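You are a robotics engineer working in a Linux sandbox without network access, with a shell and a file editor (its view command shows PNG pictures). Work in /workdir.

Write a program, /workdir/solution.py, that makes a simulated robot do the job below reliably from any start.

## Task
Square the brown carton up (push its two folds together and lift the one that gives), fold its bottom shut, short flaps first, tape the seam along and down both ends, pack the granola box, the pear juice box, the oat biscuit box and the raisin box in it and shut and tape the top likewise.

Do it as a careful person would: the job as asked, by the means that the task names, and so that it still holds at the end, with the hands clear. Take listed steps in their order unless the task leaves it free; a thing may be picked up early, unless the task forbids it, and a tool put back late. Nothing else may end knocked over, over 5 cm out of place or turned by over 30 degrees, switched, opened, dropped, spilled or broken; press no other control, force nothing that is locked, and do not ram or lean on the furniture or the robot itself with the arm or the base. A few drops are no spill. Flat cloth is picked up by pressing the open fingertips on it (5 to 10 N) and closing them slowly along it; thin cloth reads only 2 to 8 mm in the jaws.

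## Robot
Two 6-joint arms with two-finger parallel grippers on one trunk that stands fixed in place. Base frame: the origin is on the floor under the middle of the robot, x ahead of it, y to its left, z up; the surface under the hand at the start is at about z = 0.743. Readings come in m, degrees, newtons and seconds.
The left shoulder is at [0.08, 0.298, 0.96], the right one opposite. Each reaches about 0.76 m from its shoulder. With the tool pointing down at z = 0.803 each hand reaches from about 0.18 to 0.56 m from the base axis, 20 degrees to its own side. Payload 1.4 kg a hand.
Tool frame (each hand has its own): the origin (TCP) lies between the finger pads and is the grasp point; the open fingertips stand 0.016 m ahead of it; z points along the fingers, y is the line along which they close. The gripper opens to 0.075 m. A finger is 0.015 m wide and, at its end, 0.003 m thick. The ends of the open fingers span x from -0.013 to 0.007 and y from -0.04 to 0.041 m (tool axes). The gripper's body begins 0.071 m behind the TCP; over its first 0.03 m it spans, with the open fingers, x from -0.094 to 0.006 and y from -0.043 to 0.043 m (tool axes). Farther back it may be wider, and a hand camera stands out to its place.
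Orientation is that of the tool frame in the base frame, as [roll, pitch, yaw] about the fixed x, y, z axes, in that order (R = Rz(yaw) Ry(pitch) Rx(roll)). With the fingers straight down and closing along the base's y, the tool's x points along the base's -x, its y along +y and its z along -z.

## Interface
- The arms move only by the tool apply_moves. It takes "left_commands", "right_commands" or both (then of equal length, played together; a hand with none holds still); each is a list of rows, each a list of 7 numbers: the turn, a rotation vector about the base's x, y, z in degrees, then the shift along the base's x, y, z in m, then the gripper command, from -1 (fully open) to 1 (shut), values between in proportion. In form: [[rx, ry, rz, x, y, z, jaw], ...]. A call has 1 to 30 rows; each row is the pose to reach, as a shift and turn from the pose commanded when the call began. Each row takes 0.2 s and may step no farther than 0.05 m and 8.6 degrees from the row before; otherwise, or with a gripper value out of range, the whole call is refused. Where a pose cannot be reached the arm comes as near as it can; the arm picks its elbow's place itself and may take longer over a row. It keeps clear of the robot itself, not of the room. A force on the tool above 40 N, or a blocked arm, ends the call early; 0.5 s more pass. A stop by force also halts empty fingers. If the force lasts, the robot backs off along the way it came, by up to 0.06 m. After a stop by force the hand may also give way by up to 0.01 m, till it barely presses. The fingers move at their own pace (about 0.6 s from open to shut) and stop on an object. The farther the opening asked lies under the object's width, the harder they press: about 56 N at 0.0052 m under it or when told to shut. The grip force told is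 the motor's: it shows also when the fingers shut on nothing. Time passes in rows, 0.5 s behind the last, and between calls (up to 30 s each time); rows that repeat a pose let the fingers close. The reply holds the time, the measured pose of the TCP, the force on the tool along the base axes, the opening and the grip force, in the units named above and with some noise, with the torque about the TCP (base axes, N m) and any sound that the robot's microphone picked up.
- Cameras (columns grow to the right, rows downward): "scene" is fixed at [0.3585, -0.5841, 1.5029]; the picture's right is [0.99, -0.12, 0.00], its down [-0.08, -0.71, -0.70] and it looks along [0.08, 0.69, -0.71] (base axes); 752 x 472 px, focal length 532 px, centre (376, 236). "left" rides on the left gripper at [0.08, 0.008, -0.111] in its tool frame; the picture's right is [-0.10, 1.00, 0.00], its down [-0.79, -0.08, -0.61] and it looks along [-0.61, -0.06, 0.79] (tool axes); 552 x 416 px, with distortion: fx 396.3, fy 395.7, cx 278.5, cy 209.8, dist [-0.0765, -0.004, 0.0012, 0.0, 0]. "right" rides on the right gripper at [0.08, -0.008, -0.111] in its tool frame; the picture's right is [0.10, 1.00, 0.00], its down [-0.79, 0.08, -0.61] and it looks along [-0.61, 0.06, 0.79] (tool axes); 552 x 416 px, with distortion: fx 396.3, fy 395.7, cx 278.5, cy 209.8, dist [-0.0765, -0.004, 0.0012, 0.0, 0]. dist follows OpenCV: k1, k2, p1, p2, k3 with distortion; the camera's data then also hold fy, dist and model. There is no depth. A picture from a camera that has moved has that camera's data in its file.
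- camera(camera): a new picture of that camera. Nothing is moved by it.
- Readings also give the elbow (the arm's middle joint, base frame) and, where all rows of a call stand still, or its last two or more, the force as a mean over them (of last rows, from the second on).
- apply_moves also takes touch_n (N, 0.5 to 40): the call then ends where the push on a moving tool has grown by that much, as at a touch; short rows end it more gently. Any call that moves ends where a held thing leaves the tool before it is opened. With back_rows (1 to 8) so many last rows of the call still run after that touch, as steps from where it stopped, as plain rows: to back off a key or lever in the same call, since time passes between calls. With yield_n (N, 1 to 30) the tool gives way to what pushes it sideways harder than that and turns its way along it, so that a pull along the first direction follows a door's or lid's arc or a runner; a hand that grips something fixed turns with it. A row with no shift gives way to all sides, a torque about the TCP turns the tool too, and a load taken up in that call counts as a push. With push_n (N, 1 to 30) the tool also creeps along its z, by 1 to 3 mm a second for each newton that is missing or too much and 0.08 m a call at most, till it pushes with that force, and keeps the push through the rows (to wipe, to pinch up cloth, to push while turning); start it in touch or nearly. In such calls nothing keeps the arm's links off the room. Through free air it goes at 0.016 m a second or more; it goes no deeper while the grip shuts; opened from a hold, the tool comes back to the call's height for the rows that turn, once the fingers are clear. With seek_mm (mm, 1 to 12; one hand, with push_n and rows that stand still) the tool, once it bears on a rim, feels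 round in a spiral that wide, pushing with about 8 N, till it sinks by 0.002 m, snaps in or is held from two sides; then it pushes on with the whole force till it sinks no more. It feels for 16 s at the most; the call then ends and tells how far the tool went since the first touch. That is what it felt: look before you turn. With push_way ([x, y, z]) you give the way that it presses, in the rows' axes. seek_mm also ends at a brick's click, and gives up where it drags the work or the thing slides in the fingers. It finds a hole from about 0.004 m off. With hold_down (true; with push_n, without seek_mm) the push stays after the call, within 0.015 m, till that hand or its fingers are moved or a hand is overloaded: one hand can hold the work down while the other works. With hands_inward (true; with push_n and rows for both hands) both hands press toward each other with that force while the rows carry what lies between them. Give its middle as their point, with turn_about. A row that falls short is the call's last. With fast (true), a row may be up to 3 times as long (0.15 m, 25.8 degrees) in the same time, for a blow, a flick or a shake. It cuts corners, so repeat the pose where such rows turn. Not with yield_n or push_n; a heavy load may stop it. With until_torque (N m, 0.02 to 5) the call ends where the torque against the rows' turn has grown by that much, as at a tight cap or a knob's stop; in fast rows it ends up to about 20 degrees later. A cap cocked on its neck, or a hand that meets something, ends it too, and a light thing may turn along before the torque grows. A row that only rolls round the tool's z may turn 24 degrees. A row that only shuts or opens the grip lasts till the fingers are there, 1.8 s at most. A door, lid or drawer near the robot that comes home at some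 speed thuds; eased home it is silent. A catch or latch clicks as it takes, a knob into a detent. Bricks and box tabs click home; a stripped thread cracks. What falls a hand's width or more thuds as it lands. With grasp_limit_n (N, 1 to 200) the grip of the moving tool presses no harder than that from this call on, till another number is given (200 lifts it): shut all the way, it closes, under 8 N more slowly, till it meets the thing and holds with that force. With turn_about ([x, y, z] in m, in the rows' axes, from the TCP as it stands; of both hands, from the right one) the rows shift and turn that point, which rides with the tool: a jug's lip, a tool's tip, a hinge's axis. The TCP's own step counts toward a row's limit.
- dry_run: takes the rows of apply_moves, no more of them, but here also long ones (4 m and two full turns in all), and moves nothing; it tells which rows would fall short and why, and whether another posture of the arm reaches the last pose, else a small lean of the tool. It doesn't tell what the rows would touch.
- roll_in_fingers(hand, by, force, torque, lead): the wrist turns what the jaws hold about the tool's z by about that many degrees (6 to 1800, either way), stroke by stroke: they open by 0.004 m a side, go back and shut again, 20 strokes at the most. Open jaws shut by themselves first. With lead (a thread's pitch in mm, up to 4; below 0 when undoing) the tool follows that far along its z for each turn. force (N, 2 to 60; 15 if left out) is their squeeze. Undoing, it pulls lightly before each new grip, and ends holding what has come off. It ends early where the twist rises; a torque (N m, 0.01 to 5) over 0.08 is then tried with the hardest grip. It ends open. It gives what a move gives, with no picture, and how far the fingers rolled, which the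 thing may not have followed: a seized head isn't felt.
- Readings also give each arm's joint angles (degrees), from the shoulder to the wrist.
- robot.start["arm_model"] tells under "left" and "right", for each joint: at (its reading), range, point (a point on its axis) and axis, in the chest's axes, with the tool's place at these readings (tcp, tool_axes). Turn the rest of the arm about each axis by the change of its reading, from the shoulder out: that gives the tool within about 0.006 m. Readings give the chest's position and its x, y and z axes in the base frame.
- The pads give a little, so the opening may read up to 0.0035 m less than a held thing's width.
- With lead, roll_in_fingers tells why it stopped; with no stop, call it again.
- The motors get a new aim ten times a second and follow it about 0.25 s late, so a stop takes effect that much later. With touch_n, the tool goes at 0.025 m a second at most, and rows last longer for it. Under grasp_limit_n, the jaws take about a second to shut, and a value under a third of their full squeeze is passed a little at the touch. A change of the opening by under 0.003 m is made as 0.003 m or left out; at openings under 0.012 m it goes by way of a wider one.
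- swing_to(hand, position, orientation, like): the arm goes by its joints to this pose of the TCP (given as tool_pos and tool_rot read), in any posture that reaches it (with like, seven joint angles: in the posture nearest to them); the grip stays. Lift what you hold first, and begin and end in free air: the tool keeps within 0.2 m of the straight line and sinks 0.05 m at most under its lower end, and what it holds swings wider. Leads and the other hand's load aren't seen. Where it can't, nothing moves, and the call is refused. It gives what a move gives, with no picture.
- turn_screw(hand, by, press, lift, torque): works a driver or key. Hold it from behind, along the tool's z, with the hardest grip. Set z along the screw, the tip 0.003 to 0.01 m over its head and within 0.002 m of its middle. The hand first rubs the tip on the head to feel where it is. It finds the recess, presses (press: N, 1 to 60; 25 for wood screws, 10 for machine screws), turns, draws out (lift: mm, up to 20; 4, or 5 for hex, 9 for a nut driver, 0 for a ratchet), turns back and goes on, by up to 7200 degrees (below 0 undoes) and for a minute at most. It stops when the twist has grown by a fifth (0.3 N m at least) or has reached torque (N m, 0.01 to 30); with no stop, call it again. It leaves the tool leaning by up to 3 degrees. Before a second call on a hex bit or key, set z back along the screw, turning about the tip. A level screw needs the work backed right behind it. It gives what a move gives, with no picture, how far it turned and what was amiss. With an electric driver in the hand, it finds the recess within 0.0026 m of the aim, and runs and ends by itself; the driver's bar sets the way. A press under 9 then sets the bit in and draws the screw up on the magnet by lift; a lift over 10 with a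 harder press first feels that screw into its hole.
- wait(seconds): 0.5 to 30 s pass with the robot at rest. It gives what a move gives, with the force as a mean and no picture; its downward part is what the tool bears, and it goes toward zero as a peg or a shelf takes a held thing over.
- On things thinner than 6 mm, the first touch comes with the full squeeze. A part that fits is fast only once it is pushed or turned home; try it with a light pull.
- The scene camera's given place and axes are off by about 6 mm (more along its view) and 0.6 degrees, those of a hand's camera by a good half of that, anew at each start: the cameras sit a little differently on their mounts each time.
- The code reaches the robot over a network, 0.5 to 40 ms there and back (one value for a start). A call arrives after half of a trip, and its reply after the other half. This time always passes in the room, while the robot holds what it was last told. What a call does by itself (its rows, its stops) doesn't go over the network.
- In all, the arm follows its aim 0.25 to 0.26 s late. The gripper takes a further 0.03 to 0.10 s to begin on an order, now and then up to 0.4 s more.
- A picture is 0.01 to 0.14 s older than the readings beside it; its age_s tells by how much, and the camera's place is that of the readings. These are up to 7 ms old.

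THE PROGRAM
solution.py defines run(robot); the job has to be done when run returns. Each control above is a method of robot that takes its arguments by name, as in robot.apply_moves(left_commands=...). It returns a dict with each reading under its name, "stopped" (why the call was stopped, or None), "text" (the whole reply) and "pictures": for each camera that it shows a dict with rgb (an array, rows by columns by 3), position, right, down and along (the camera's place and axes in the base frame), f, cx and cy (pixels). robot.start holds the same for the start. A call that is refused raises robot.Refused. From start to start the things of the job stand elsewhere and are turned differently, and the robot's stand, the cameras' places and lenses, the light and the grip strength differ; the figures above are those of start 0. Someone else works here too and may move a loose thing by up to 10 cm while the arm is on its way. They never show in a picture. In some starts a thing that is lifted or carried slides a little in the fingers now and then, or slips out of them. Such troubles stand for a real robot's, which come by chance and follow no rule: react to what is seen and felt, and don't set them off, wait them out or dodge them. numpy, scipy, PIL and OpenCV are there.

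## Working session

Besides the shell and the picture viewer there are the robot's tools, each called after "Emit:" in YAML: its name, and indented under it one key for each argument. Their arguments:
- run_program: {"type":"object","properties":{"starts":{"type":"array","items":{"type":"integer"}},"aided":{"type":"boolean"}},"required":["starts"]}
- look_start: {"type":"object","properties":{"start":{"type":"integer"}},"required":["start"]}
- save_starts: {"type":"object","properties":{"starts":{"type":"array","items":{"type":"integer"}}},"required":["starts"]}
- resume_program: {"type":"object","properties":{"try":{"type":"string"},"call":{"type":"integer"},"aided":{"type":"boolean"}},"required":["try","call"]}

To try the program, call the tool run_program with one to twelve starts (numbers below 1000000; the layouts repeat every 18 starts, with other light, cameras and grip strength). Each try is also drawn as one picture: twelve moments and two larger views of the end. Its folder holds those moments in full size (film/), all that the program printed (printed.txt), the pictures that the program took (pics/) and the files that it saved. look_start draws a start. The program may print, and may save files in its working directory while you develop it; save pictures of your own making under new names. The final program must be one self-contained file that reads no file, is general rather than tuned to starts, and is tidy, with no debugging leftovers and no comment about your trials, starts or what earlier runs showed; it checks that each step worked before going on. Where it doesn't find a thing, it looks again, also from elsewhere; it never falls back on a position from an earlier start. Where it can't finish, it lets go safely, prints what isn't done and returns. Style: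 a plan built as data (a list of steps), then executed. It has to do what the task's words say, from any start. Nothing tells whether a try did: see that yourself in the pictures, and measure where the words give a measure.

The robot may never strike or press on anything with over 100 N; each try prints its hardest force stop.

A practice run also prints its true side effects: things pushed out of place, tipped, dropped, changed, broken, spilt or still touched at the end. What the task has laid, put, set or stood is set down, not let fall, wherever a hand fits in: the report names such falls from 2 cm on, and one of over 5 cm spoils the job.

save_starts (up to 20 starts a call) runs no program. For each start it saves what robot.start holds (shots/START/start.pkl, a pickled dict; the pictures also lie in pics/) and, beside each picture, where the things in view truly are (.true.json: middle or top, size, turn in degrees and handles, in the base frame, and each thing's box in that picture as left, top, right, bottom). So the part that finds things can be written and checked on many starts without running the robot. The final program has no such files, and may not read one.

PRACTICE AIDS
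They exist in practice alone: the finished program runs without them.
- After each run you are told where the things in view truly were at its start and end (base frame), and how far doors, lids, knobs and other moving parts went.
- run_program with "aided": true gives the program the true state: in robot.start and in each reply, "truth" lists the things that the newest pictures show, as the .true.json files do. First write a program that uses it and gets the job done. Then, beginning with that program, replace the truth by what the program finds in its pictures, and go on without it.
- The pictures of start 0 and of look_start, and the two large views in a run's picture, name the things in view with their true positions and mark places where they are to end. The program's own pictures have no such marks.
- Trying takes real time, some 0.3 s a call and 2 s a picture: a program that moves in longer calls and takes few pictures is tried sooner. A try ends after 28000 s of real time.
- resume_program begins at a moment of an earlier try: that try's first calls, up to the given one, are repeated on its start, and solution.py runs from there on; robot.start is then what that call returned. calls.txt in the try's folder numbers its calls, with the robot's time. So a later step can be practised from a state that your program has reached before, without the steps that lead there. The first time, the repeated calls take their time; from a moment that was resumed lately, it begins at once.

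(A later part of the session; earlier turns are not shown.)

```bash
cd /workdir; cat src/a_geometry.py src/b_arm.py
```

```text
import contextlib
import copy
import functools
import itertools
import math
import re
from dataclasses import dataclass, field, replace

import cv2
import numpy as np
from scipy import linalg, optimize
from scipy.spatial.transform import Rotation


class Failed(Exception):
    """A step did not work."""


# ---------------------------------------------------------------- geometry
# Lengths are in metres, angles in degrees. Most functions also take whole arrays of candidates.

def vec(*values):
    return np.stack(np.broadcast_arrays(*values), axis=-1).astype(float)


ZERO, EX, EY, UP = vec(0, 0, 0), vec(1, 0, 0), vec(0, 1, 0), vec(0, 0, 1)
LEVEL = EX + EY


def norm(v):
    return np.linalg.norm(v, axis=-1)


def unit(v):
    return v / np.linalg.norm(v, axis=-1, keepdims=True)


def sin(degrees):
    return np.sin(np.radians(degrees))


def cos(degrees):
    return np.cos(np.radians(degrees))


def angle_of(x, y):
    return np.degrees(np.arctan2(y, x))


def heading(v):
    return angle_of(v[..., 0], v[..., 1])


def direction(degrees):
    return vec(cos(degrees), sin(degrees), 0)


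def wrap(degrees, period=360):
    return (degrees + period / 2) % period - period / 2


def about_axis(i, degrees):
    c, s, j, k = cos(degrees), sin(degrees), (i + 1) % 3, (i + 2) % 3
    R = np.zeros(np.shape(c) + (3, 3))
    R[..., i, i], R[..., j, j], R[..., k, k], R[..., k, j], R[..., j, k] = 1, c, c, s, -s
    return R


def Rx(degrees):
    return about_axis(0, degrees)


def Ry(degrees):
    return about_axis(1, degrees)


def Rz(degrees):
    return about_axis(2, degrees)


def slant(azimuth, dip, roll=0):
    """The axes of a tool that points along an azimuth and dips below the horizon."""
    return Rz(azimuth) @ Ry(90 + dip) @ Rz(roll)


def turned(R, v):
    return (R @ v[..., None])[..., 0]


def from_rotvec(degrees):
    return Rotation.from_rotvec(degrees, degrees=True).as_matrix()


def to_rotvec(R):
    return Rotation.from_matrix(R).as_rotvec(degrees=True)


def combinations(*choices):
    """One flat array for each list of choices, together covering all combinations."""
    return [axis.ravel().astype(float) for axis in np.meshgrid(*choices)]


@dataclass
class Block:
    """A cuboid: its middle, its axes and its edge lengths."""
    centre: np.ndarray
    R: np.ndarray
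    size: np.ndarray
    touchable: bool = False       # whether the fingers are meant to come right up to it

    def distance(self, points):
        d = np.abs((points - self.centre) @ self.R) - self.size / 2
        return norm(np.maximum(d, 0)) + np.minimum(d.max(axis=-1), 0)


def distance_to(blocks, points):
    return np.min([block.distance(points) for block in blocks], axis=0, initial=1.0)


# ---------------------------------------------------------------- the arms

SIDE = {'left': 1.0, 'right': -1.0}
OTHER = {'left': 'right', 'right': 'left'}
ARM_BASE = {hand: vec(0.06, 0.3 * side, 0.96) for hand, side in SIDE.items()}
UPPER_ARM, FOREARM, FOREARM_BEND, WRIST = 0.264, 0.2523, 13.76, 0.074
WRIST_TO_TCP = vec(0.044, 0, 0.1665)
Q_MIN, Q_MAX = vec(-148, -88, 20, -88, -88, -118), vec(173, 118, 175, 88, 88, 118)
SWEEP = vec(8, 7, 6, 4, 3, 2) / 1000               # about how far the hand goes per degree of a joint
STIFFNESS = vec(80, 80, 80, 10, 10, 10)            # N m per radian
FULL_OPENING = 0.075
TIP = vec(-0.003, 0, 0.016)                        # between the fingertips, in the tool frame
CAMERA = vec(0.08, 0, -0.111)
TRUNK = Block(vec(-0.05, 0, 0.766), np.eye(3), vec(0.422, 0.866, 0.222))


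def joint_places(hand, q):
    """Shoulder, elbow, both wrist joints and the tool's axes for joint angles q."""
    azimuth, lift, bend, flex, yaw, roll = np.moveaxis(q, -1, 0)
    pitch = lift + bend + flex
    pitches = vec(90, lift, lift + bend - FOREARM_BEND, pitch)[..., None]
    links = (sin(pitches) * direction(azimuth)[..., None, :] + cos(pitches) * UP)
    places = ARM_BASE[hand] + np.cumsum(links * [[0.02], [UPPER_ARM], [FOREARM], [WRIST]], axis=-2)
    return *np.moveaxis(places, -2, 0), Rz(azimuth) @ Ry(pitch) @ Rx(yaw) @ Rz(roll)


def forward(hand, q):
    *_, knuckle, R = joint_places(hand, q)
    return knuckle + R @ WRIST_TO_TCP, R


def inverse(hand, p, R):
    """Joint angles for a tool pose, and how many degrees they stay inside their range."""
    c = p - R @ WRIST_TO_TCP - ARM_BASE[hand]
    azimuth = heading(c)
    M = Rz(-azimuth) @ R
    yaw = -np.degrees(np.arcsin(np.clip(M[..., 1, 2], -1, 1)))
    pitch = (angle_of(M[..., 2, 2], M[..., 0, 2]) + 30) % 360 - 30
    out, up = norm(c * LEVEL) - 0.02 - WRIST * sin(pitch), c[..., 2] - WRIST * cos(pitch)
    span = np.hypot(out, up)
    bend = np.degrees(np.arccos(np.clip((span ** 2 - UPPER_ARM ** 2 - FOREARM ** 2) / (2 * UPPER_ARM * FOREARM), -1, 1)))
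    shoulder = angle_of(up, out) - angle_of(UPPER_ARM + FOREARM * cos(bend), FOREARM * sin(bend))
    elbow = bend + FOREARM_BEND
    q = vec(azimuth, shoulder, elbow, pitch - shoulder - elbow, yaw, angle_of(M[..., 1, 1], M[..., 1, 0]))
    return q, np.minimum(np.minimum(q - Q_MIN, Q_MAX - q).min(axis=-1), (UPPER_ARM + FOREARM - span) * 600)


def lean_for(hand, q, force, point):
    """How far the soft joints must be aimed past q to exert a force at a point of the tool."""
    shoulder, elbow, wrist, knuckle, R = joint_places(hand, q)
    at = knuckle + R @ (WRIST_TO_TCP + point)
    across = Rz(q[0])[:, 1]
    axes = np.array([UP, across, across, across, R @ Rz(-q[5])[:, 0], R[:, 2]])
    places = np.array([ARM_BASE[hand], shoulder, elbow, wrist, knuckle, knuckle])
    return np.degrees(np.cross(axes, at - places) @ force / STIFFNESS)


def friction(q):
    """The degrees by which each joint trails; the shoulder trails more as the arm reaches out."""
    return vec(0.35, 0.88 + 0.95 * sin(q[1]), 0.95, 0.75, 0.6, 0.5)


def hand_balls(opening):
    """Balls that cover the hand and its camera: x, y, z in the tool frame, radius, and leeway for touching."""
    half = opening / 2
    paired = np.array([(-0.003, half + 0.001, 0.009, 0.007, 0.03), (-0.010, half + 0.003, -0.012, 0.012, 0.014),
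                       (-0.020, 0.7 * half + 0.008, -0.038, 0.020, 0.007),
                       (-0.016, 0.021, -0.082, 0.024, 0), (-0.071, 0.021, -0.086, 0.024, 0)])
    single = [(-0.044, 0, -0.125, 0.036, 0), (0.082, 0, -0.122, 0.027, 0), (0.03, 0, -0.13, 0.014, 0)]
    return np.vstack([paired, paired * (1, -1, 1, 1, 1), single])


@dataclass
class Aim:
    """Where a point of the tool is to be, how the tool is turned and what force it exerts there."""
    p: np.ndarray
    R: np.ndarray
    force: np.ndarray = field(default_factory=ZERO.copy)
    point: np.ndarray = field(default_factory=TIP.copy)

    @property
    def tcp(self):
        return self.p - self.R @ self.point

    def __getitem__(self, index):
        return replace(self, p=self.p[index] if self.p.ndim > 1 else self.p,
                       R=self.R[index] if self.R.ndim > 2 else self.R)

    def shifted(self, by, force=ZERO):
        return replace(self, p=self.p + by, force=force)

    def toward(self, goal, share):
        start = self.tcp + self.R @ goal.point
        return Aim(start + (goal.p - start) * share, from_rotvec(to_rotvec(goal.R @ self.R.T) * share) @ self.R,
                   self.force + (goal.force - self.force) * share, goal.point)

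    def rows_to(self, goal, step, turn):
        shift, angle = norm(goal.p - self.tcp - self.R @ goal.point), norm(to_rotvec(goal.R @ self.R.T))
        return max(1, math.ceil(max(shift / step, angle / turn, norm(goal.force - self.force) / 4) - 1e-6))


class Arm:
    """What is known of one arm: its aim, its last command and what it carries."""

    def __init__(self, hand):
        self.hand = hand
        self.opening = FULL_OPENING
        self.twist = np.eye(3)                     # from the tool's axes as read to the real ones
        self.aim = self.q = self.command = self.drag = self.trim = None
        self.weight = self.weight_at = self.load_balls = None
        self.carry()

    def start_from(self, p, R):
        self.command, self.aim = Aim(p, R, point=ZERO), Aim(p, R @ self.twist, point=ZERO)
        self.q = inverse(self.hand, p, R)[0]
        self.drag, self.trim = np.zeros(6), np.zeros(6)

    def carry(self, weight=0.0, weight_at=ZERO, balls=()):
        self.weight, self.weight_at, self.load_balls = weight, weight_at, np.reshape(balls, (-1, 5))

    def balls(self, q, opening=None):
        """Centres, radii and leeways of the balls that cover the hand, its load and, last, the arm's links."""
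        tool = np.vstack([hand_balls(self.opening if opening is None else opening), self.load_balls])
        shoulder, elbow, wrist, knuckle, R = joint_places(self.hand, q)
        motor = knuckle - 0.068 * (R @ Rz(-q[..., 5]))[..., 0]
        links = [motor, knuckle, *(wrist + (elbow - wrist) * k for k in (0, 0.25, 0.5, 0.75, 1)),
                 *(elbow + (shoulder - elbow) * k for k in (0.3, 0.6))]
        on_tool = knuckle[..., None, :] + (tool[:, :3] @ self.twist.T + WRIST_TO_TCP) @ np.swapaxes(R, -1, -2)
        return (np.concatenate([on_tool, np.stack(links, axis=-2)], axis=-2),
                np.r_[tool[:, 3], 0.04, 0.04, 0.045, 0.04, 0.04, 0.052, 0.07, 0.045, 0.045], np.r_[tool[:, 4], np.zeros(9)])

    def joints(self, aim):
        return inverse(self.hand, aim.tcp, aim.R @ self.twist.T)

    def aim_at(self, q):
        p, R = forward(self.hand, q)
        return Aim(p, R @ self.twist, point=ZERO)

    def solve(self, aim):
        """Joint angles for an aim; at the end of the arm's reach the tool may lean a little."""
        def miss(angles):
            got = self.aim_at(angles)
            return np.r_[(got.p + got.R @ aim.point - aim.p) / 0.004, to_rotvec(got.R @ aim.R.T) / 15]

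        q, slack = self.joints(aim)
        if slack < 2:
            low, high = Q_MIN + vec(2, 2, 12, 2, 2, 2), Q_MAX - 2
            q = optimize.least_squares(miss, np.clip(q, low + 0.01, high - 0.01), bounds=(low, high), max_nfev=20).x
            if norm(miss(q)) > 1:
                raise Failed(f'the {self.hand} hand cannot reach {aim.p.round(3)}')
        return q

    def commands(self, path, joints):
        """Poses to command so that the soft, sticky joints follow a path of aims."""
        result = []
        for aim, q, ahead in zip(path, joints, joints[1:] + joints[-1:]):
            self.drag = np.clip(self.drag + 6 * (q - self.q), -friction(q), friction(q))
            self.aim, self.q = aim, q
            lean = lean_for(self.hand, q, aim.force, aim.point) + lean_for(self.hand, q, self.weight * UP, self.weight_at)
            lead = (ahead - q) * (0, 0, 0, 0.6, 0.6, 0.6)
            target = np.clip(q + self.drag + self.trim + lean + lead, Q_MIN + 1, Q_MAX - 1)
            result.append(Aim(*forward(self.hand, target), point=ZERO))
        return result


class Robot:
    """Moves both arms along lines, with forces, and round obstacles."""

    def __init__(self, api):
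        self.api = api
        self.reply = api.start
        self.heard = ''
        self.random = np.random.default_rng(0)
        self.arms = {hand: Arm(hand) for hand in SIDE}
        for hand, arm in self.arms.items():
            arm.start_from(*self.reading(hand))

    def reading(self, hand):
        R = Rotation.from_euler('xyz', self.reply[hand + '_tool_rot'], degrees=True).as_matrix()
        return vec(*self.reply[hand + '_tool_pos']), R

    def place(self, hand):
        """Where the aimed point of a tool has got to."""
        (p, R), arm = self.reading(hand), self.arms[hand]
        return p + R @ arm.twist @ arm.aim.point

    def aim(self, hand):
        return self.arms[hand].aim

    def opening(self, hand):
        return self.reply[hand + '_opening']

    def picture(self, camera):
        return self.api.camera(camera=camera)['pictures'][camera]

    def play(self, paths, rest=1, **options):
        """Follow one aim a row with each hand in paths."""
        count = max(map(len, paths.values())) + rest
        paths = {hand: path + path[-1:] * (count - len(path)) for hand, path in paths.items()}
        joints = {hand: [self.arms[hand].solve(aim) for aim in path] for hand, path in paths.items()}
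        marks = {hand: [self.arms[hand].command] + self.arms[hand].commands(paths[hand], joints[hand]) for hand in paths}
        rows = {hand: [] for hand in paths}
        for i in range(count):
            parts = max(m[i].rows_to(m[i + 1], 0.048, 8.4) for m in marks.values())
            for hand, m in marks.items():
                rows[hand] += [m[i].toward(m[i + 1], (k + 1) / parts) for k in range(parts)]
        for first in range(0, max(map(len, rows.values())), 30):
            self.send({hand: rows[hand][first:first + 30] for hand in rows}, options)

    def send(self, rows, options):
        """One call to the robot; raises Failed where it stops, or falls short by more than a little."""
        call = {}
        for hand, poses in rows.items():
            origin, jaw = self.arms[hand].command, 1 - 2 * self.arms[hand].opening / FULL_OPENING
            call[hand + '_commands'] = [np.r_[to_rotvec(pose.R @ origin.R.T), pose.p - origin.p, jaw].tolist() for pose in poses]
        self.reply = self.api.apply_moves(**call, **options)
        text, stopped = self.reply['text'], self.reply['stopped']
        self.heard += ''.join(line for line in text.splitlines() if 'heard' in line)
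        if stopped or any(float(length) > 0.012 for length in re.findall(r'short by ([\d.]+) m', text)):
            for hand, arm in self.arms.items():
                arm.start_from(*self.stay(hand))
            raise Failed(f'the arms stopped short: {stopped or "a pose was out of reach"}')
        for hand, poses in rows.items():
            self.arms[hand].command = Aim(*self.stay(hand), point=ZERO) if f'{hand} hand out of reach' in text else poses[-1]

    def stay(self, hand):
        """Make a hand's measured pose the commanded one, and give it."""
        pose = self.reading(hand)
        with contextlib.suppress(self.api.Refused):
            self.reply = self.api.swing_to(hand=hand, position=self.reply[hand + '_tool_pos'], orientation=self.reply[hand + '_tool_rot'])
        return pose

    def move(self, step=0.035, turn=7.0, rest=1, **routes):
        """Go on straight lines through one aim or a list of aims per hand; the hands keep in step."""
        routes = {hand: [self.aim(hand)] + (r if isinstance(r, list) else [r]) for hand, r in routes.items()}
        legs = max(map(len, routes.values()))
        routes = {hand: r + r[-1:] * (legs - len(r)) for hand, r in routes.items()}
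        paths = {hand: [] for hand in routes}
        for i in range(legs - 1):
            count = max(r[i].rows_to(r[i + 1], step, turn) for r in routes.values())
            for hand, r in routes.items():
                paths[hand] += [r[i].toward(r[i + 1], (k + 1) / count) for k in range(count)]
        self.play(paths, rest)

    def follow(self, stages, **pace):
        """Move through a list of stages, each with one aim per hand."""
        self.move(**pace, **{hand: [stage[hand] for stage in stages] for hand in stages[0]})

    def grip(self, limit=200, **openings):
        for hand, opening in openings.items():
            self.arms[hand].opening = opening
        self.play({hand: [self.aim(hand)] for hand in openings}, rest=3, grasp_limit_n=limit)

    def wait(self, seconds):
        self.reply = self.api.wait(seconds=seconds)

    def stiffen(self, *hands, gain=0.6):
        """From now on, make up for part of what the joints miss of their aim."""
        for hand in hands:
            arm, most = self.arms[hand], vec(2, 2, 2, 6, 6, 3)
            miss = arm.q - inverse(hand, *self.reading(hand))[0]
            arm.trim = np.clip(arm.trim + gain * miss * (miss * arm.drag > 0), -most, most)
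            arm.drag = np.clip(arm.drag + 4 * miss, -friction(arm.q), friction(arm.q))

    def relax(self, *hands):
        for hand in hands:
            self.arms[hand].trim = np.zeros(6)

    def settle(self, *hands):
        """Bring tools that hang in free air right to their aims."""
        self.stiffen(*hands, gain=0.9)
        self.play({hand: [self.aim(hand)] for hand in hands})

    def apart(self, left, right):
        """The least distance between the arms, for joint angles of both."""
        (a, a_radii, _), (b, b_radii, _) = self.arms['left'].balls(left), self.arms['right'].balls(right)
        return np.min(norm(a[..., None, :] - b[..., None, :, :]) - b_radii - a_radii[:, None], axis=(-1, -2))

    def room(self, hand, q, obstacles, other=None, opening=None, touching=False):
        """An arm's least distance from the obstacles, the robot's body and the other arm at angles `other`."""
        centres, radii, leeway = self.arms[hand].balls(q, opening)
        foot = Block(ARM_BASE[hand] - 0.03 * UP, np.eye(3), vec(0.13, 0.13, 0.16))
        gaps = [block.distance(centres) - radii + leeway * (touching and block.touchable) for block in [TRUNK, *obstacles]]
        gap = np.minimum(np.min(gaps, axis=(0, -1)), (foot.distance(centres) - radii)[..., :-6].min(axis=-1))
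        return gap if other is None else np.minimum(gap, self.apart(**{hand: q, OTHER[hand]: other}) - 0.01)

    def comfort(self, hand, stages, opening=None):
        """How much room and reach candidates have to spare; a stage is (aims, obstacles[, the other arm's angles])."""
        solved = [self.arms[hand].joints(stage[0]) for stage in stages]
        spare = np.atleast_1d(0.002 * np.min(np.broadcast_arrays(*[slack for _, slack in solved]), axis=0))
        for (q, _), (_, *around) in zip(solved, stages):
            fit = spare > 0
            q = np.broadcast_to(q, (len(spare), 6))[fit]
            spare[fit] = np.minimum(spare[fit], self.room(hand, q, *around, opening=opening, touching=True))
        return spare

    def route(self, hand, goal, obstacles, other, clearance=0.025):
        """Joint angles that lead to the goal with room to spare, by way of up to two corners."""
        start = self.arms[hand].q
        at_start, at_goal = self.room(hand, np.array([start, goal]), obstacles, other) - 0.003

        def clear(a, b):
            q = np.linspace(a, b, int(norm((b - a) * SWEEP) / 0.015) + 2)
            needed = np.minimum(at_start + 0.1 * norm((q - start) * SWEEP), at_goal + 0.1 * norm((q - goal) * SWEEP))
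            return np.all(self.room(hand, q, obstacles, other) >= np.minimum(needed, clearance))

        if clear(start, goal):
            return [start, goal]
        scatter = self.random.normal(0, (0.6, 0.6, 0.7, 1, 1, 1), (1200, 6)) * np.linspace(8, 70, 1200)[:, None]
        corners = np.clip(start + (goal - start) * self.random.uniform(size=(1200, 1)) + scatter,
                          Q_MIN + (50, 30, 18, 4, 4, 4), Q_MAX - (80, 20, 14, 4, 4, 4))
        from_start, from_goal = [], [goal]
        for q in corners[self.room(hand, corners, obstacles, other) > clearance]:
            if clear(start, q):
                from_start.append(q)
                for corner in from_goal[:8]:
                    if clear(q, corner):
                        return [start, q, corner, goal]
            elif clear(q, goal):
                from_goal.append(q)
                for corner in from_start[:8]:
                    if clear(corner, q):
                        return [start, corner, q, goal]
        raise Failed(f'the {hand} arm finds no free way')

    def travel(self, obstacles, opening=None, pace=1.0, **goals):
        """Go to aims through free air: both hands at once where they stay apart, else in the order given."""
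        ends, ways = {hand: arm.q for hand, arm in self.arms.items()}, {}
        for hand, goal in goals.items():
            arm = self.arms[hand]
            final = arm.opening if opening is None else opening
            arm.opening, ends[hand] = max(arm.opening, final), arm.solve(goal)
            corners = self.route(hand, ends[hand], obstacles, ends[OTHER[hand]])
            arm.opening = final
            counts = np.ceil(np.max(np.abs(np.diff(corners, axis=0)) / (5, 6, 7, 7, 7, 8), axis=1) / pace).astype(int)
            ways[hand] = np.vstack([np.linspace(a, b, n, endpoint=False) for a, b, n in zip(corners, corners[1:], counts)]
                                   + [ends[hand]])
        self.relax(*goals)
        rows = np.arange(max(map(len, ways.values())))
        at_once = len(ways) < 2 or self.apart(**{h: q[np.minimum(rows, len(q) - 1)] for h, q in ways.items()}).min() > 0.04
        paths = {hand: [self.arms[hand].aim_at(q) for q in way[1:-1]] + [goals[hand]] for hand, way in ways.items()}
        for group in [paths] if at_once else [{hand: path} for hand, path in paths.items()]:
            self.play(group)
```

```bash
cd /workdir && cat src/e_carton.py src/g_shift.py src/h_square.py src/m_station.py
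```

```text
# ---------------------------------------------------------------- the carton

WALLS = {'near': 180, 'far': 0, 'left': 90, 'right': -90}       # where each wall faces, in the carton's axes
LONG_FLAPS = ('near', 'far')
FOLDED_FLAT = -88.0


@dataclass
class Carton:
    """The carton's own x runs across it, y along its seam and z toward the end that is being closed."""
    place: np.ndarray             # on the table, under the middle of its body
    yaw: float = 0.0              # 0 with the seam running from the robot's right to its left
    tip: float = -90.0            # 0 with that end up, -90 with it toward the robot, -180 with it down
    skew: float = FOLDED_FLAT     # 0 when it is square
    based: bool = False           # whether the other end is taped shut
    flaps: dict = field(default_factory=lambda: dict.fromkeys(WALLS, 0.0))     # 0 open, 90 shut

    @property
    def flat(self):
        return self.skew < -80

    @property
    def R(self):
        return Rz(self.yaw) @ Ry(self.tip)

    @property
    def centre(self):
        below = HEIGHT / 2 + (CARD / 2 if self.based and self.tip >= -90 else FLAP)
        across = WIDTH / 2 * cos(self.skew) + CARD / 2
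        return self.place + UP * (below * abs(cos(self.tip)) + across * abs(sin(self.tip)))

    def at(self, x, y, z):
        return self.centre + turned(self.R, vec(x, y, z))

    def moved(self, by):
        return replace(self, place=self.place + by)

    def folded(self, **angles):
        return replace(self, flaps={**self.flaps, **angles})

    def shut(self):
        return self.folded(**dict.fromkeys(WALLS, 90.0))

    def sprung(self):
        """With the long flaps as they stand when nothing holds them down."""
        return self.folded(**{name: min(self.flaps[name], 55.0) for name in LONG_FLAPS})

    def toward(self, goal, shift, turn):
        return replace(self, place=self.place + (goal.place - self.place) * shift,
                       yaw=self.yaw + (goal.yaw - self.yaw) * turn, tip=self.tip + (goal.tip - self.tip) * turn)

    def wall(self, name):
        """In the carton's axes: a wall's middle, its normal, half its breadth, and the way to its upper crease."""
        if name in LONG_FLAPS:
            side = cos(WALLS[name])
            return side * WIDTH / 2 * Rz(self.skew)[:, 0], side * EX, LENGTH / 2 * EY, HEIGHT / 2 * UP
        along, out, _ = Rz(self.skew).T
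        return SIDE[name] * LENGTH / 2 * EY, SIDE[name] * out, WIDTH / 2 * along, (HEIGHT / 2 - CARD) * UP

    def on_flap(self, name, angle, radius, along=0.0):
        """A point on the outside of a flap that stands at an angle, and the flap's normal."""
        middle, out, half, up = self.wall(name)
        normal = out * cos(angle) + UP * sin(angle)
        local = middle + up + unit(half) * along + (UP * cos(angle) - out * sin(angle)) * radius + normal * CARD / 2
        return self.centre + self.R @ local, self.R @ normal

    def panels(self):
        """For each wall: itself, its flap at the end being closed, and its other flap."""
        parts = []
        for name, angle in self.flaps.items():
            middle, out, half, up = self.wall(name)
            crease = half - 0.003 * unit(half)
            parts += [panel(middle - half - up, 2 * half, 2 * up),
                      panel(middle - crease + up, 2 * crease, FLAP * (UP * cos(angle) - out * sin(angle))),
                      panel(middle - crease - up, 2 * crease, -FLAP * (out if self.based else UP))]
        return self.centre + np.array(parts) @ self.R.T

    def blocks(self, solid=True):
        if self.flat:
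            return [replace(Thing(FLAT, self.place, self.yaw - 90).blocks()[0], touchable=True)]
        blocks = [Block(self.centre, self.R, vec(WIDTH * cos(self.skew), LENGTH, HEIGHT), True)] if solid else []
        for a, b, c, d in self.panels():
            x, y = unit(b - a), unit(d - a)
            blocks.append(Block((a + c) / 2, np.array([x, y, np.cross(x, y)]).T, vec(norm(b - a), norm(d - a), CARD), True))
        return blocks

    def half_extent(self):
        """Half the size of its footprint, across and along the seam."""
        across = HEIGHT / 2 + FLAP if self.tip == -90 else WIDTH / 2
        return vec(across, LENGTH / 2 + WIDTH / 2 * abs(sin(self.skew)), 0)

    def footprint(self):
        return Block(self.place, Rz(self.yaw), 2 * self.half_extent() + UP)

    def outline(self):
        x, y = combinations(np.linspace(-1, 1, 7), np.linspace(-1, 1, 11))
        return self.place + turned(Rz(self.yaw), vec(x, y, 0) * self.half_extent())

    def fitted(self, views, doubt, view_doubt):
        """The carton moved and folded to where its edges are seen; doubt is for place, yaw, skew and flaps."""
        def changed(x):
            return replace(self, place=self.place + x[:3], yaw=self.yaw + x[3], skew=self.skew + x[4],
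                           flaps={name: angle + by for (name, angle), by in zip(self.flaps.items(), x[5:])})

        place, yaw, skew, flaps = doubt
        fit = fit_model(views, lambda x: changed(x).panels(), np.zeros(9), [place, place, 0.002, yaw, skew] + [flaps] * 4,
                        view_doubt, lambda tones: looks_like('card', tones))
        return changed(fit.values), fit


# ---------------------------------------------------------------- moving the carton between two fingertips

ENOUGH = 0.02       # room to spare beyond which one posture is as good as another


def side_of(carton, bearing):
    """Where a fingertip meets the side of the carton that faces a bearing, and which way it pushes."""
    height = 0.0 if carton.flat else carton.centre[2] - carton.place[2] + 0.02 * abs(cos(carton.tip))
    half = (carton if carton.flat else replace(carton, skew=0.0)).half_extent()
    return carton.place + Rz(carton.yaw) @ (direction(bearing) * half) + height * UP, -direction(carton.yaw + bearing)


def two_tip_hold(bench, path, bearing):
    """The best way for both hands to hold the carton along a path, the left one on the side facing a bearing."""
    robot, stages, least = bench.robot, [{} for _ in path], 1.0
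    swivel, dip, roll, share = combinations(range(-90, 91, 15), (25, 40, 55, 70, 85), (0, 180), (0, 0.5, 1))
    for hand, facing in (('left', bearing), ('right', bearing + 180)):
        tests = []
        for carton, stage in zip(path, stages):
            spot, inward = side_of(carton, facing)
            R = slant(path[0].yaw + facing + 180 + swivel + share * (carton.yaw - path[0].yaw), dip)
            other = robot.arms['left'].joints(stage['left'])[0] if stage else None
            tests.append((Aim(spot, R @ Rz(heading(inward @ R) + 90 + roll), inward), bench.surroundings() + carton.blocks(), other))
        ends = [(aims.shifted(0.03 * (UP - aims.force)), *rest) for aims, *rest in (tests[0], tests[-1])]
        spare = robot.comfort(hand, tests + ends, 0.0)
        # A tip that leans into its push rises as the wrist gives, and would slip over a flat carton.
        awkward = np.abs(cos(swivel) * sin(2 * dip)) / 100 if path[0].flat else np.abs(dip - 45) / 30000
        best = np.argmax(np.minimum(spare, ENOUGH) - awkward - np.abs(swivel) / 30000)
        least = min(least, spare[best])
        for stage, (aims, *_) in zip(stages, tests):
            stage[hand] = aims[best]
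    return least, stages


def miss_between(carton, goal):
    return norm((carton.place - goal.place) * LEVEL) + 0.003 * abs(carton.yaw - goal.yaw)


def plan_shift(bench, goal):
    """The path that brings the carton nearest to the goal in one hold, and the hands' aims along it."""
    start, things = bench.carton, bench.surroundings()[1:]
    spots = [replace(goal, place=goal.place + vec(x, y, 0)) for x, y in ((0, 0), (-0.06, 0), (-0.1, 0.06))]
    paths = [[start.toward(spot, shift * min(1, k * haste), turn * k ** haste) for k in np.linspace(0, 1, 5)]
             for spot in spots for shift, turn, haste in zip(*combinations((1, 0.5), (1, 0.65, 0.35, 0), (1, 2)))]
    options = []
    for path in sorted(paths, key=lambda path: miss_between(path[-1], goal)):
        gaps = [distance_to(things, carton.outline() + 0.01 * UP).min() for carton in path]
        if (min(gaps) < min(0.008, gaps[0] - 0.003) or bench.table.distance(path[-1].place - 0.1 * UP) > -0.07
                or miss_between(path[-1], goal) > 0.9 * miss_between(start, goal)):
            continue
        for bearing in (90, 0, 180) if start.flat or start.tip != -90 else (90,):
            options.append((*two_tip_hold(bench, path, bearing), path))
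            if options[-1][0] > 0.012:
                return options[-1][1:]
    if not options or max(option[0] for option in options) < 0:
        raise Failed('there is no way to slide the carton')
    return max(options, key=lambda option: option[0])[1:]


def each(stage, change):
    return {hand: change(aim) for hand, aim in stage.items()}


def land_on_table(bench, stage):
    """Bring shut fingertips down on the table; gives how far above their aims they come to rest."""
    robot = bench.robot
    robot.travel(bench.obstacles(), 0.0, **each(stage, lambda aim: aim.shifted(0.07 * UP)))
    robot.move(step=0.012, rest=0, **each(stage, lambda aim: aim.shifted(0.035 * UP)))
    robot.move(step=0.004, rest=2, **each(stage, lambda aim: aim.shifted(-0.006 * UP)))
    return {hand: (robot.place(hand) - aim.p) * UP for hand, aim in stage.items()}


def shift_carton(bench, goal):
    """Slide and turn the carton on the table, as far toward the goal as one hold allows."""
    robot, carton = bench.robot, bench.carton
    stages, path = plan_shift(bench, replace(carton, place=goal.place, yaw=goal.yaw))
    beside = each(stages[0], lambda aim: aim.shifted(-0.028 * aim.force))
    if carton.flat:
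        rise = land_on_table(bench, beside)
        stages = [{hand: aim.shifted(rise[hand], aim.force) for hand, aim in stage.items()} for stage in stages]
    else:
        robot.travel(bench.obstacles(), 0.0, **beside)
    squeeze, press = (7, 3 * UP) if carton.flat else (6 if carton.based else 3.5, ZERO)
    held = [each(stage, lambda aim: replace(aim, force=squeeze * aim.force - press)) for stage in stages]
    robot.follow([each(held[0], lambda aim: replace(aim, force=share * aim.force)) for share in np.linspace(0, 1, 8)], step=0.005)
    off, inward = {hand: robot.place(hand) - held[0][hand].p for hand in SIDE}, stages[0]['left'].force
    shoved = sum(off.values()) / 2 @ inward * inward
    ends = {hand: held[-1][hand].p + Rz(path[-1].yaw - carton.yaw) @ (off[hand] - shoved) for hand in SIDE}
    bench.carton = path[-1]
    robot.follow(held[1:], step=0.014)
    for _ in range(3):
        lag = {hand: (ends[hand] - robot.place(hand)) * LEVEL for hand in SIDE}
        print('      lag', *[(v * 1000).round() for v in lag.values()])
        if not 0.004 < max(map(norm, lag.values())) < 0.07:
            break
        robot.move(step=0.008, **{hand: robot.aim(hand).shifted(lag[hand], robot.aim(hand).force) for hand in SIDE})
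    robot.move(step=0.012, **each(stages[-1], lambda aim: aim.shifted(-0.03 * aim.force)))
    robot.move(rest=0, **each(stages[-1], lambda aim: aim.shifted(0.03 * (UP - aim.force))))
    bench.look()


# ---------------------------------------------------------------- squaring the carton and turning it

PADDLE = vec(0.006, 0, 0.012)      # the narrow side of the shut fingertips
OUT_OF_SQUARE = 24                 # as much skew as the short flaps take out when they are folded


def at_folds(flat, wall, force=0.0, gap=0.0):
    """Aims at both folds of a carton that lay flat, once its right wall has risen by an angle."""
    R = Rz(flat.yaw)
    left = flat.place + R @ vec(0, 0.207 + gap, 0)
    right = flat.place + R @ vec(0, -0.037 - gap - 0.17 * cos(wall), 0.17 * sin(wall))
    push = unit(left - right) * force
    paddle = Rx(max(-25, 8 - 0.35 * wall)) @ Ry(-0.15 * wall) @ slant(0.2 * max(0, wall - 60) - 75, 90)
    return {'left': Aim(left, R @ slant(-65, 42, -70), -push * LEVEL - min(3, force / 2) * UP),
            'right': Aim(right - 0.006 * UP * min(1, wall / 8), R @ paddle, push - force / 4 * UP * (wall == 0), PADDLE)}


def spring_open(robot, stages):
    """Push the folds together and lift the right one until the carton gives."""
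    robot.follow(stages(*((0, force) for force in np.linspace(0, 8, 14))), step=0.004)
    for lift, force in ((8, 30), (12, 33), (16, 36)):
        robot.follow(stages(*((lift, force - less) for less in (20, 10, 5, 2, 0))), step=0.01, rest=3)
        robot.follow(stages((lift + 4, force - 4), (lift + 8, force - 10), (lift + 14, 15), (36, 10)), step=0.012)
        if norm(robot.place('left') - robot.place('right')) < 0.408:
            return
        print('      no give at', force)
        robot.follow(stages((20, 10), (0, 8)), step=0.012)
    raise Failed('the carton does not give')


def raise_walls(bench, flat):
    """Bring the lying carton's short walls upright, with the left fingertip as a stop at its lower fold."""
    robot, leftward = bench.robot, flat.R[:, 1]
    begin = 0 if bench.carton.flat else max(0, 80 + bench.carton.skew)
    rise = land_on_table(bench, at_folds(flat, begin, gap=0.028))

    def stages(*schedule):
        return [{hand: aim.shifted(rise[hand] * (hand == 'left' or wall == 0), aim.force)
                 for hand, aim in at_folds(flat, wall, force).items()} for wall, force in schedule]

    if begin < 25:
        spring_open(robot, stages)
    else:
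        robot.follow(stages((begin, 3)), step=0.005)
    bench.carton = replace(flat.moved(0.085 * leftward), skew=10.0)
    robot.follow(stages(*((wall, 10 - 0.06 * wall) for wall in np.linspace(max(begin, 42), 100, 7))), step=0.012)
    robot.move(left=[robot.aim('left').shifted(away * leftward + up * UP) for away, up in ((0.02, 0.01), (0.05, 0.07), (0.15, 0.18))])


def set_creases(bench, flat):
    """Push the right wall well past upright and hold it there, so that it springs back to square."""
    robot, leftward = bench.robot, flat.R[:, 1]

    def paddle(wall, slide=0.025, force=ZERO):
        return replace(at_folds(flat.moved(slide * leftward), wall)['right'], force=force)

    robot.move(right=[paddle(105 + 35 * k ** 1.2, 0.04 * k - 0.015, -7 * UP) for k in np.linspace(0, 1, 5)], step=0.012, rest=25)
    bench.carton = replace(flat.moved(0.15 * leftward), skew=0.0)
    robot.move(right=[paddle(wall) for wall in np.linspace(135, 70, 5)], step=0.01)
    robot.move(right=robot.aim('right').shifted(0.03 * UP - 0.05 * leftward))


def room_to_square(bench, flat):
    leftward = Rz(flat.yaw)[:, 1]
    stages = [at_folds(flat, 0, gap=0.028), *(at_folds(flat, wall) for wall in (0, 50, 100, 140))]
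    spare = min(bench.robot.comfort(hand, [(stage[hand].shifted(0.01 * UP), bench.surroundings()) for stage in stages], 0.0)[0]
                for hand in SIDE)
    tube = replace(flat.moved(0.15 * leftward), skew=0.0)
    return min(spare, bench.free_round(flat.moved(0.09 * leftward), on_table=False), bench.free_round(tube),
               max(room_to_stand(bench, tube), 0.006))


def flattened(carton):
    """Where a lying carton would be if it fell flat."""
    return replace(carton.moved(-WIDTH / 2 * (1 + sin(carton.skew)) * carton.R[:, 1]), skew=FOLDED_FLAT)


def square_up(bench):
    if bench.carton.flat:
        bring_carton(bench, (0.45, -0.2, 0), room_to_square)
    if bench.carton.skew < -OUT_OF_SQUARE:
        flat = flattened(bench.carton)
        raise_walls(bench, flat)
        set_creases(bench, flat)
        bench.look((0.02, 6, 6, 2), [replace(bench.carton, skew=skew) for skew in (0.0, -15.0)] + [flat])
    if bench.carton.skew < -OUT_OF_SQUARE:
        raise Failed('the carton springs back')


def pinch_flap(bench, hand, before, pinch):
    robot = bench.robot
    robot.travel(bench.obstacles(), 0.05, **{OTHER[hand]: bench.resting(OTHER[hand]), hand: before})
    robot.settle(hand)
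    robot.move(step=0.015, **{hand: pinch})
    robot.grip(**{hand: 0.0})
    if not 0.001 < robot.opening(hand) < 0.01:
        robot.grip(**{hand: 0.05})
        raise Failed('the flap is not between the fingers')


def on_far_flap(carton, pitch, out=0.0):
    """The right hand's aim for pinching the far long flap; its fingers are pitched as if the carton were."""
    return Aim(carton.at(WIDTH / 2, 0.06, HEIGHT / 2 + FLAP - 0.022 + out),
               Rz(carton.yaw) @ Ry(pitch) @ Rx(-30) @ Rz(-90), point=ZERO)


def raising(bench, lying):
    """The carton once it stands, and the right hand's aims: before the pinch, along the arc, down, and after it."""
    standing = replace(lying.moved(-0.03 * direction(lying.yaw)), tip=0.0)
    start, end = on_far_flap(lying, 103), on_far_flap(standing, 169)
    aims = [on_far_flap(lying, 110, 0.05).shifted(0.008 * UP)]
    for k in np.linspace(0, 1, 9):
        p = (start.p + (end.p - 0.027 * standing.R[:, 0] - start.p) * k * k) * LEVEL
        height = (end.p[2] - bench.z) * sin(70 * k) + (start.p[2] - bench.z) * cos(70 * k)
        aims.append(replace(start.toward(end, k), p=p + (bench.z + height) * UP))
    return standing, aims + [end.shifted(-0.007 * standing.R[:, 0]),
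                             on_far_flap(standing, 160).shifted(standing.R @ vec(-0.027, -0.05, 0.06))]


def room_to_stand(bench, lying):
    standing, aims = raising(bench, lying)
    return min(bench.free_round(standing),
               bench.robot.comfort('right', [(aim, bench.surroundings()) for aim in aims[::2]], 0.05)[0])


def stand_up(bench):
    """Lift the lying carton by its upper flap until it stands with that end up."""
    robot = bench.robot
    bring_carton(bench, (0.45, -0.07, 0), room_to_stand)
    standing, (before, pinch, *arc, down, after) = raising(bench, bench.carton)
    pinch_flap(bench, 'right', before, pinch)
    robot.relax('right')
    robot.move(right=arc, turn=5, step=0.02, rest=0)
    bench.carton = standing
    robot.move(right=down, step=0.008, rest=2)
    robot.grip(right=0.05)
    robot.move(right=after)
    bench.look()


# ---------------------------------------------------------------- making room for a piece of work

def choose_station(bench, usual, room_for, stuck):
    """Where a piece of work is best done, and a test for whether a box hinders it there.

    usual is the (x, y, yaw) that suits the arms; room_for(bench, carton) gives the room that the work has to spare;
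    stuck names the boxes for which there is no other place.
    """
    carton, bare = bench.carton, bench.imagined()

    def hinders(station, spare, box, *others):
        gaps = [distance_to(box.blocks(), carton.toward(station, k, k).outline() + 0.02 * UP).min() for k in np.linspace(0, 1, 5)]
        return (min(gaps) < min(0.02, gaps[0] - 0.002)
                or room_for(bench.imagined(box, *others), station) < min(0.8 * spare, 0.012))

    options = [(0.08 + math.hypot(x, y) + 0.003 * abs(turn),
                replace(carton, place=vec(usual[0] + x, usual[1] + y, bench.z), yaw=usual[2] + turn))
               for x, y, turn in zip(*combinations(np.arange(-3, 5) * 0.03, np.arange(-5, 7) * 0.04, range(-30, 31, 10)))]
    least, best = math.inf, None
    for cost, station in [(0.0, carton)] + sorted(options, key=lambda option: option[0]):
        if cost > least or bare.free_round(station) < (0.005 if station is carton else 0.02):
            continue
        spare = room_for(bare, station)
        cost += 10 * max(0.0, 0.016 - spare)
        if spare > 0 and cost < least:
            test = functools.partial(hinders, station, spare)
            cost += sum(math.inf if box.name in stuck else 0.07 for box in filter(test, bench.loose_boxes()))
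            if cost < least:
                least, best = cost, (station, test)
    if best is None:
        raise Failed('there is no place on the table for this work')
    return best


def clear_station(bench, usual, room_for, stuck=()):
    """Choose where to do a piece of work, and clear away the boxes that hinder it there."""
    (station, hinders), staying = choose_station(bench, usual, room_for, stuck), []
    for box in sorted(bench.loose_boxes(), key=hinders):
        if hinders(box, *staying) and not move_box(bench, box.name, lambda moved: not hinders(moved, *staying)):
            return clear_station(bench, usual, room_for, (*stuck, box.name))
        staying.append(bench.things[box.name])
    return station


def bring_carton(bench, usual, room_for):
    """Bring the carton to where a piece of work can be done."""
    station = clear_station(bench, usual, room_for)
    for _ in range(5):
        if miss_between(bench.carton, station) < 0.03 and room_for(bench, bench.carton) > 0:
            return
        shift_carton(bench, station)
    raise Failed('the carton does not get to where there is room')
```

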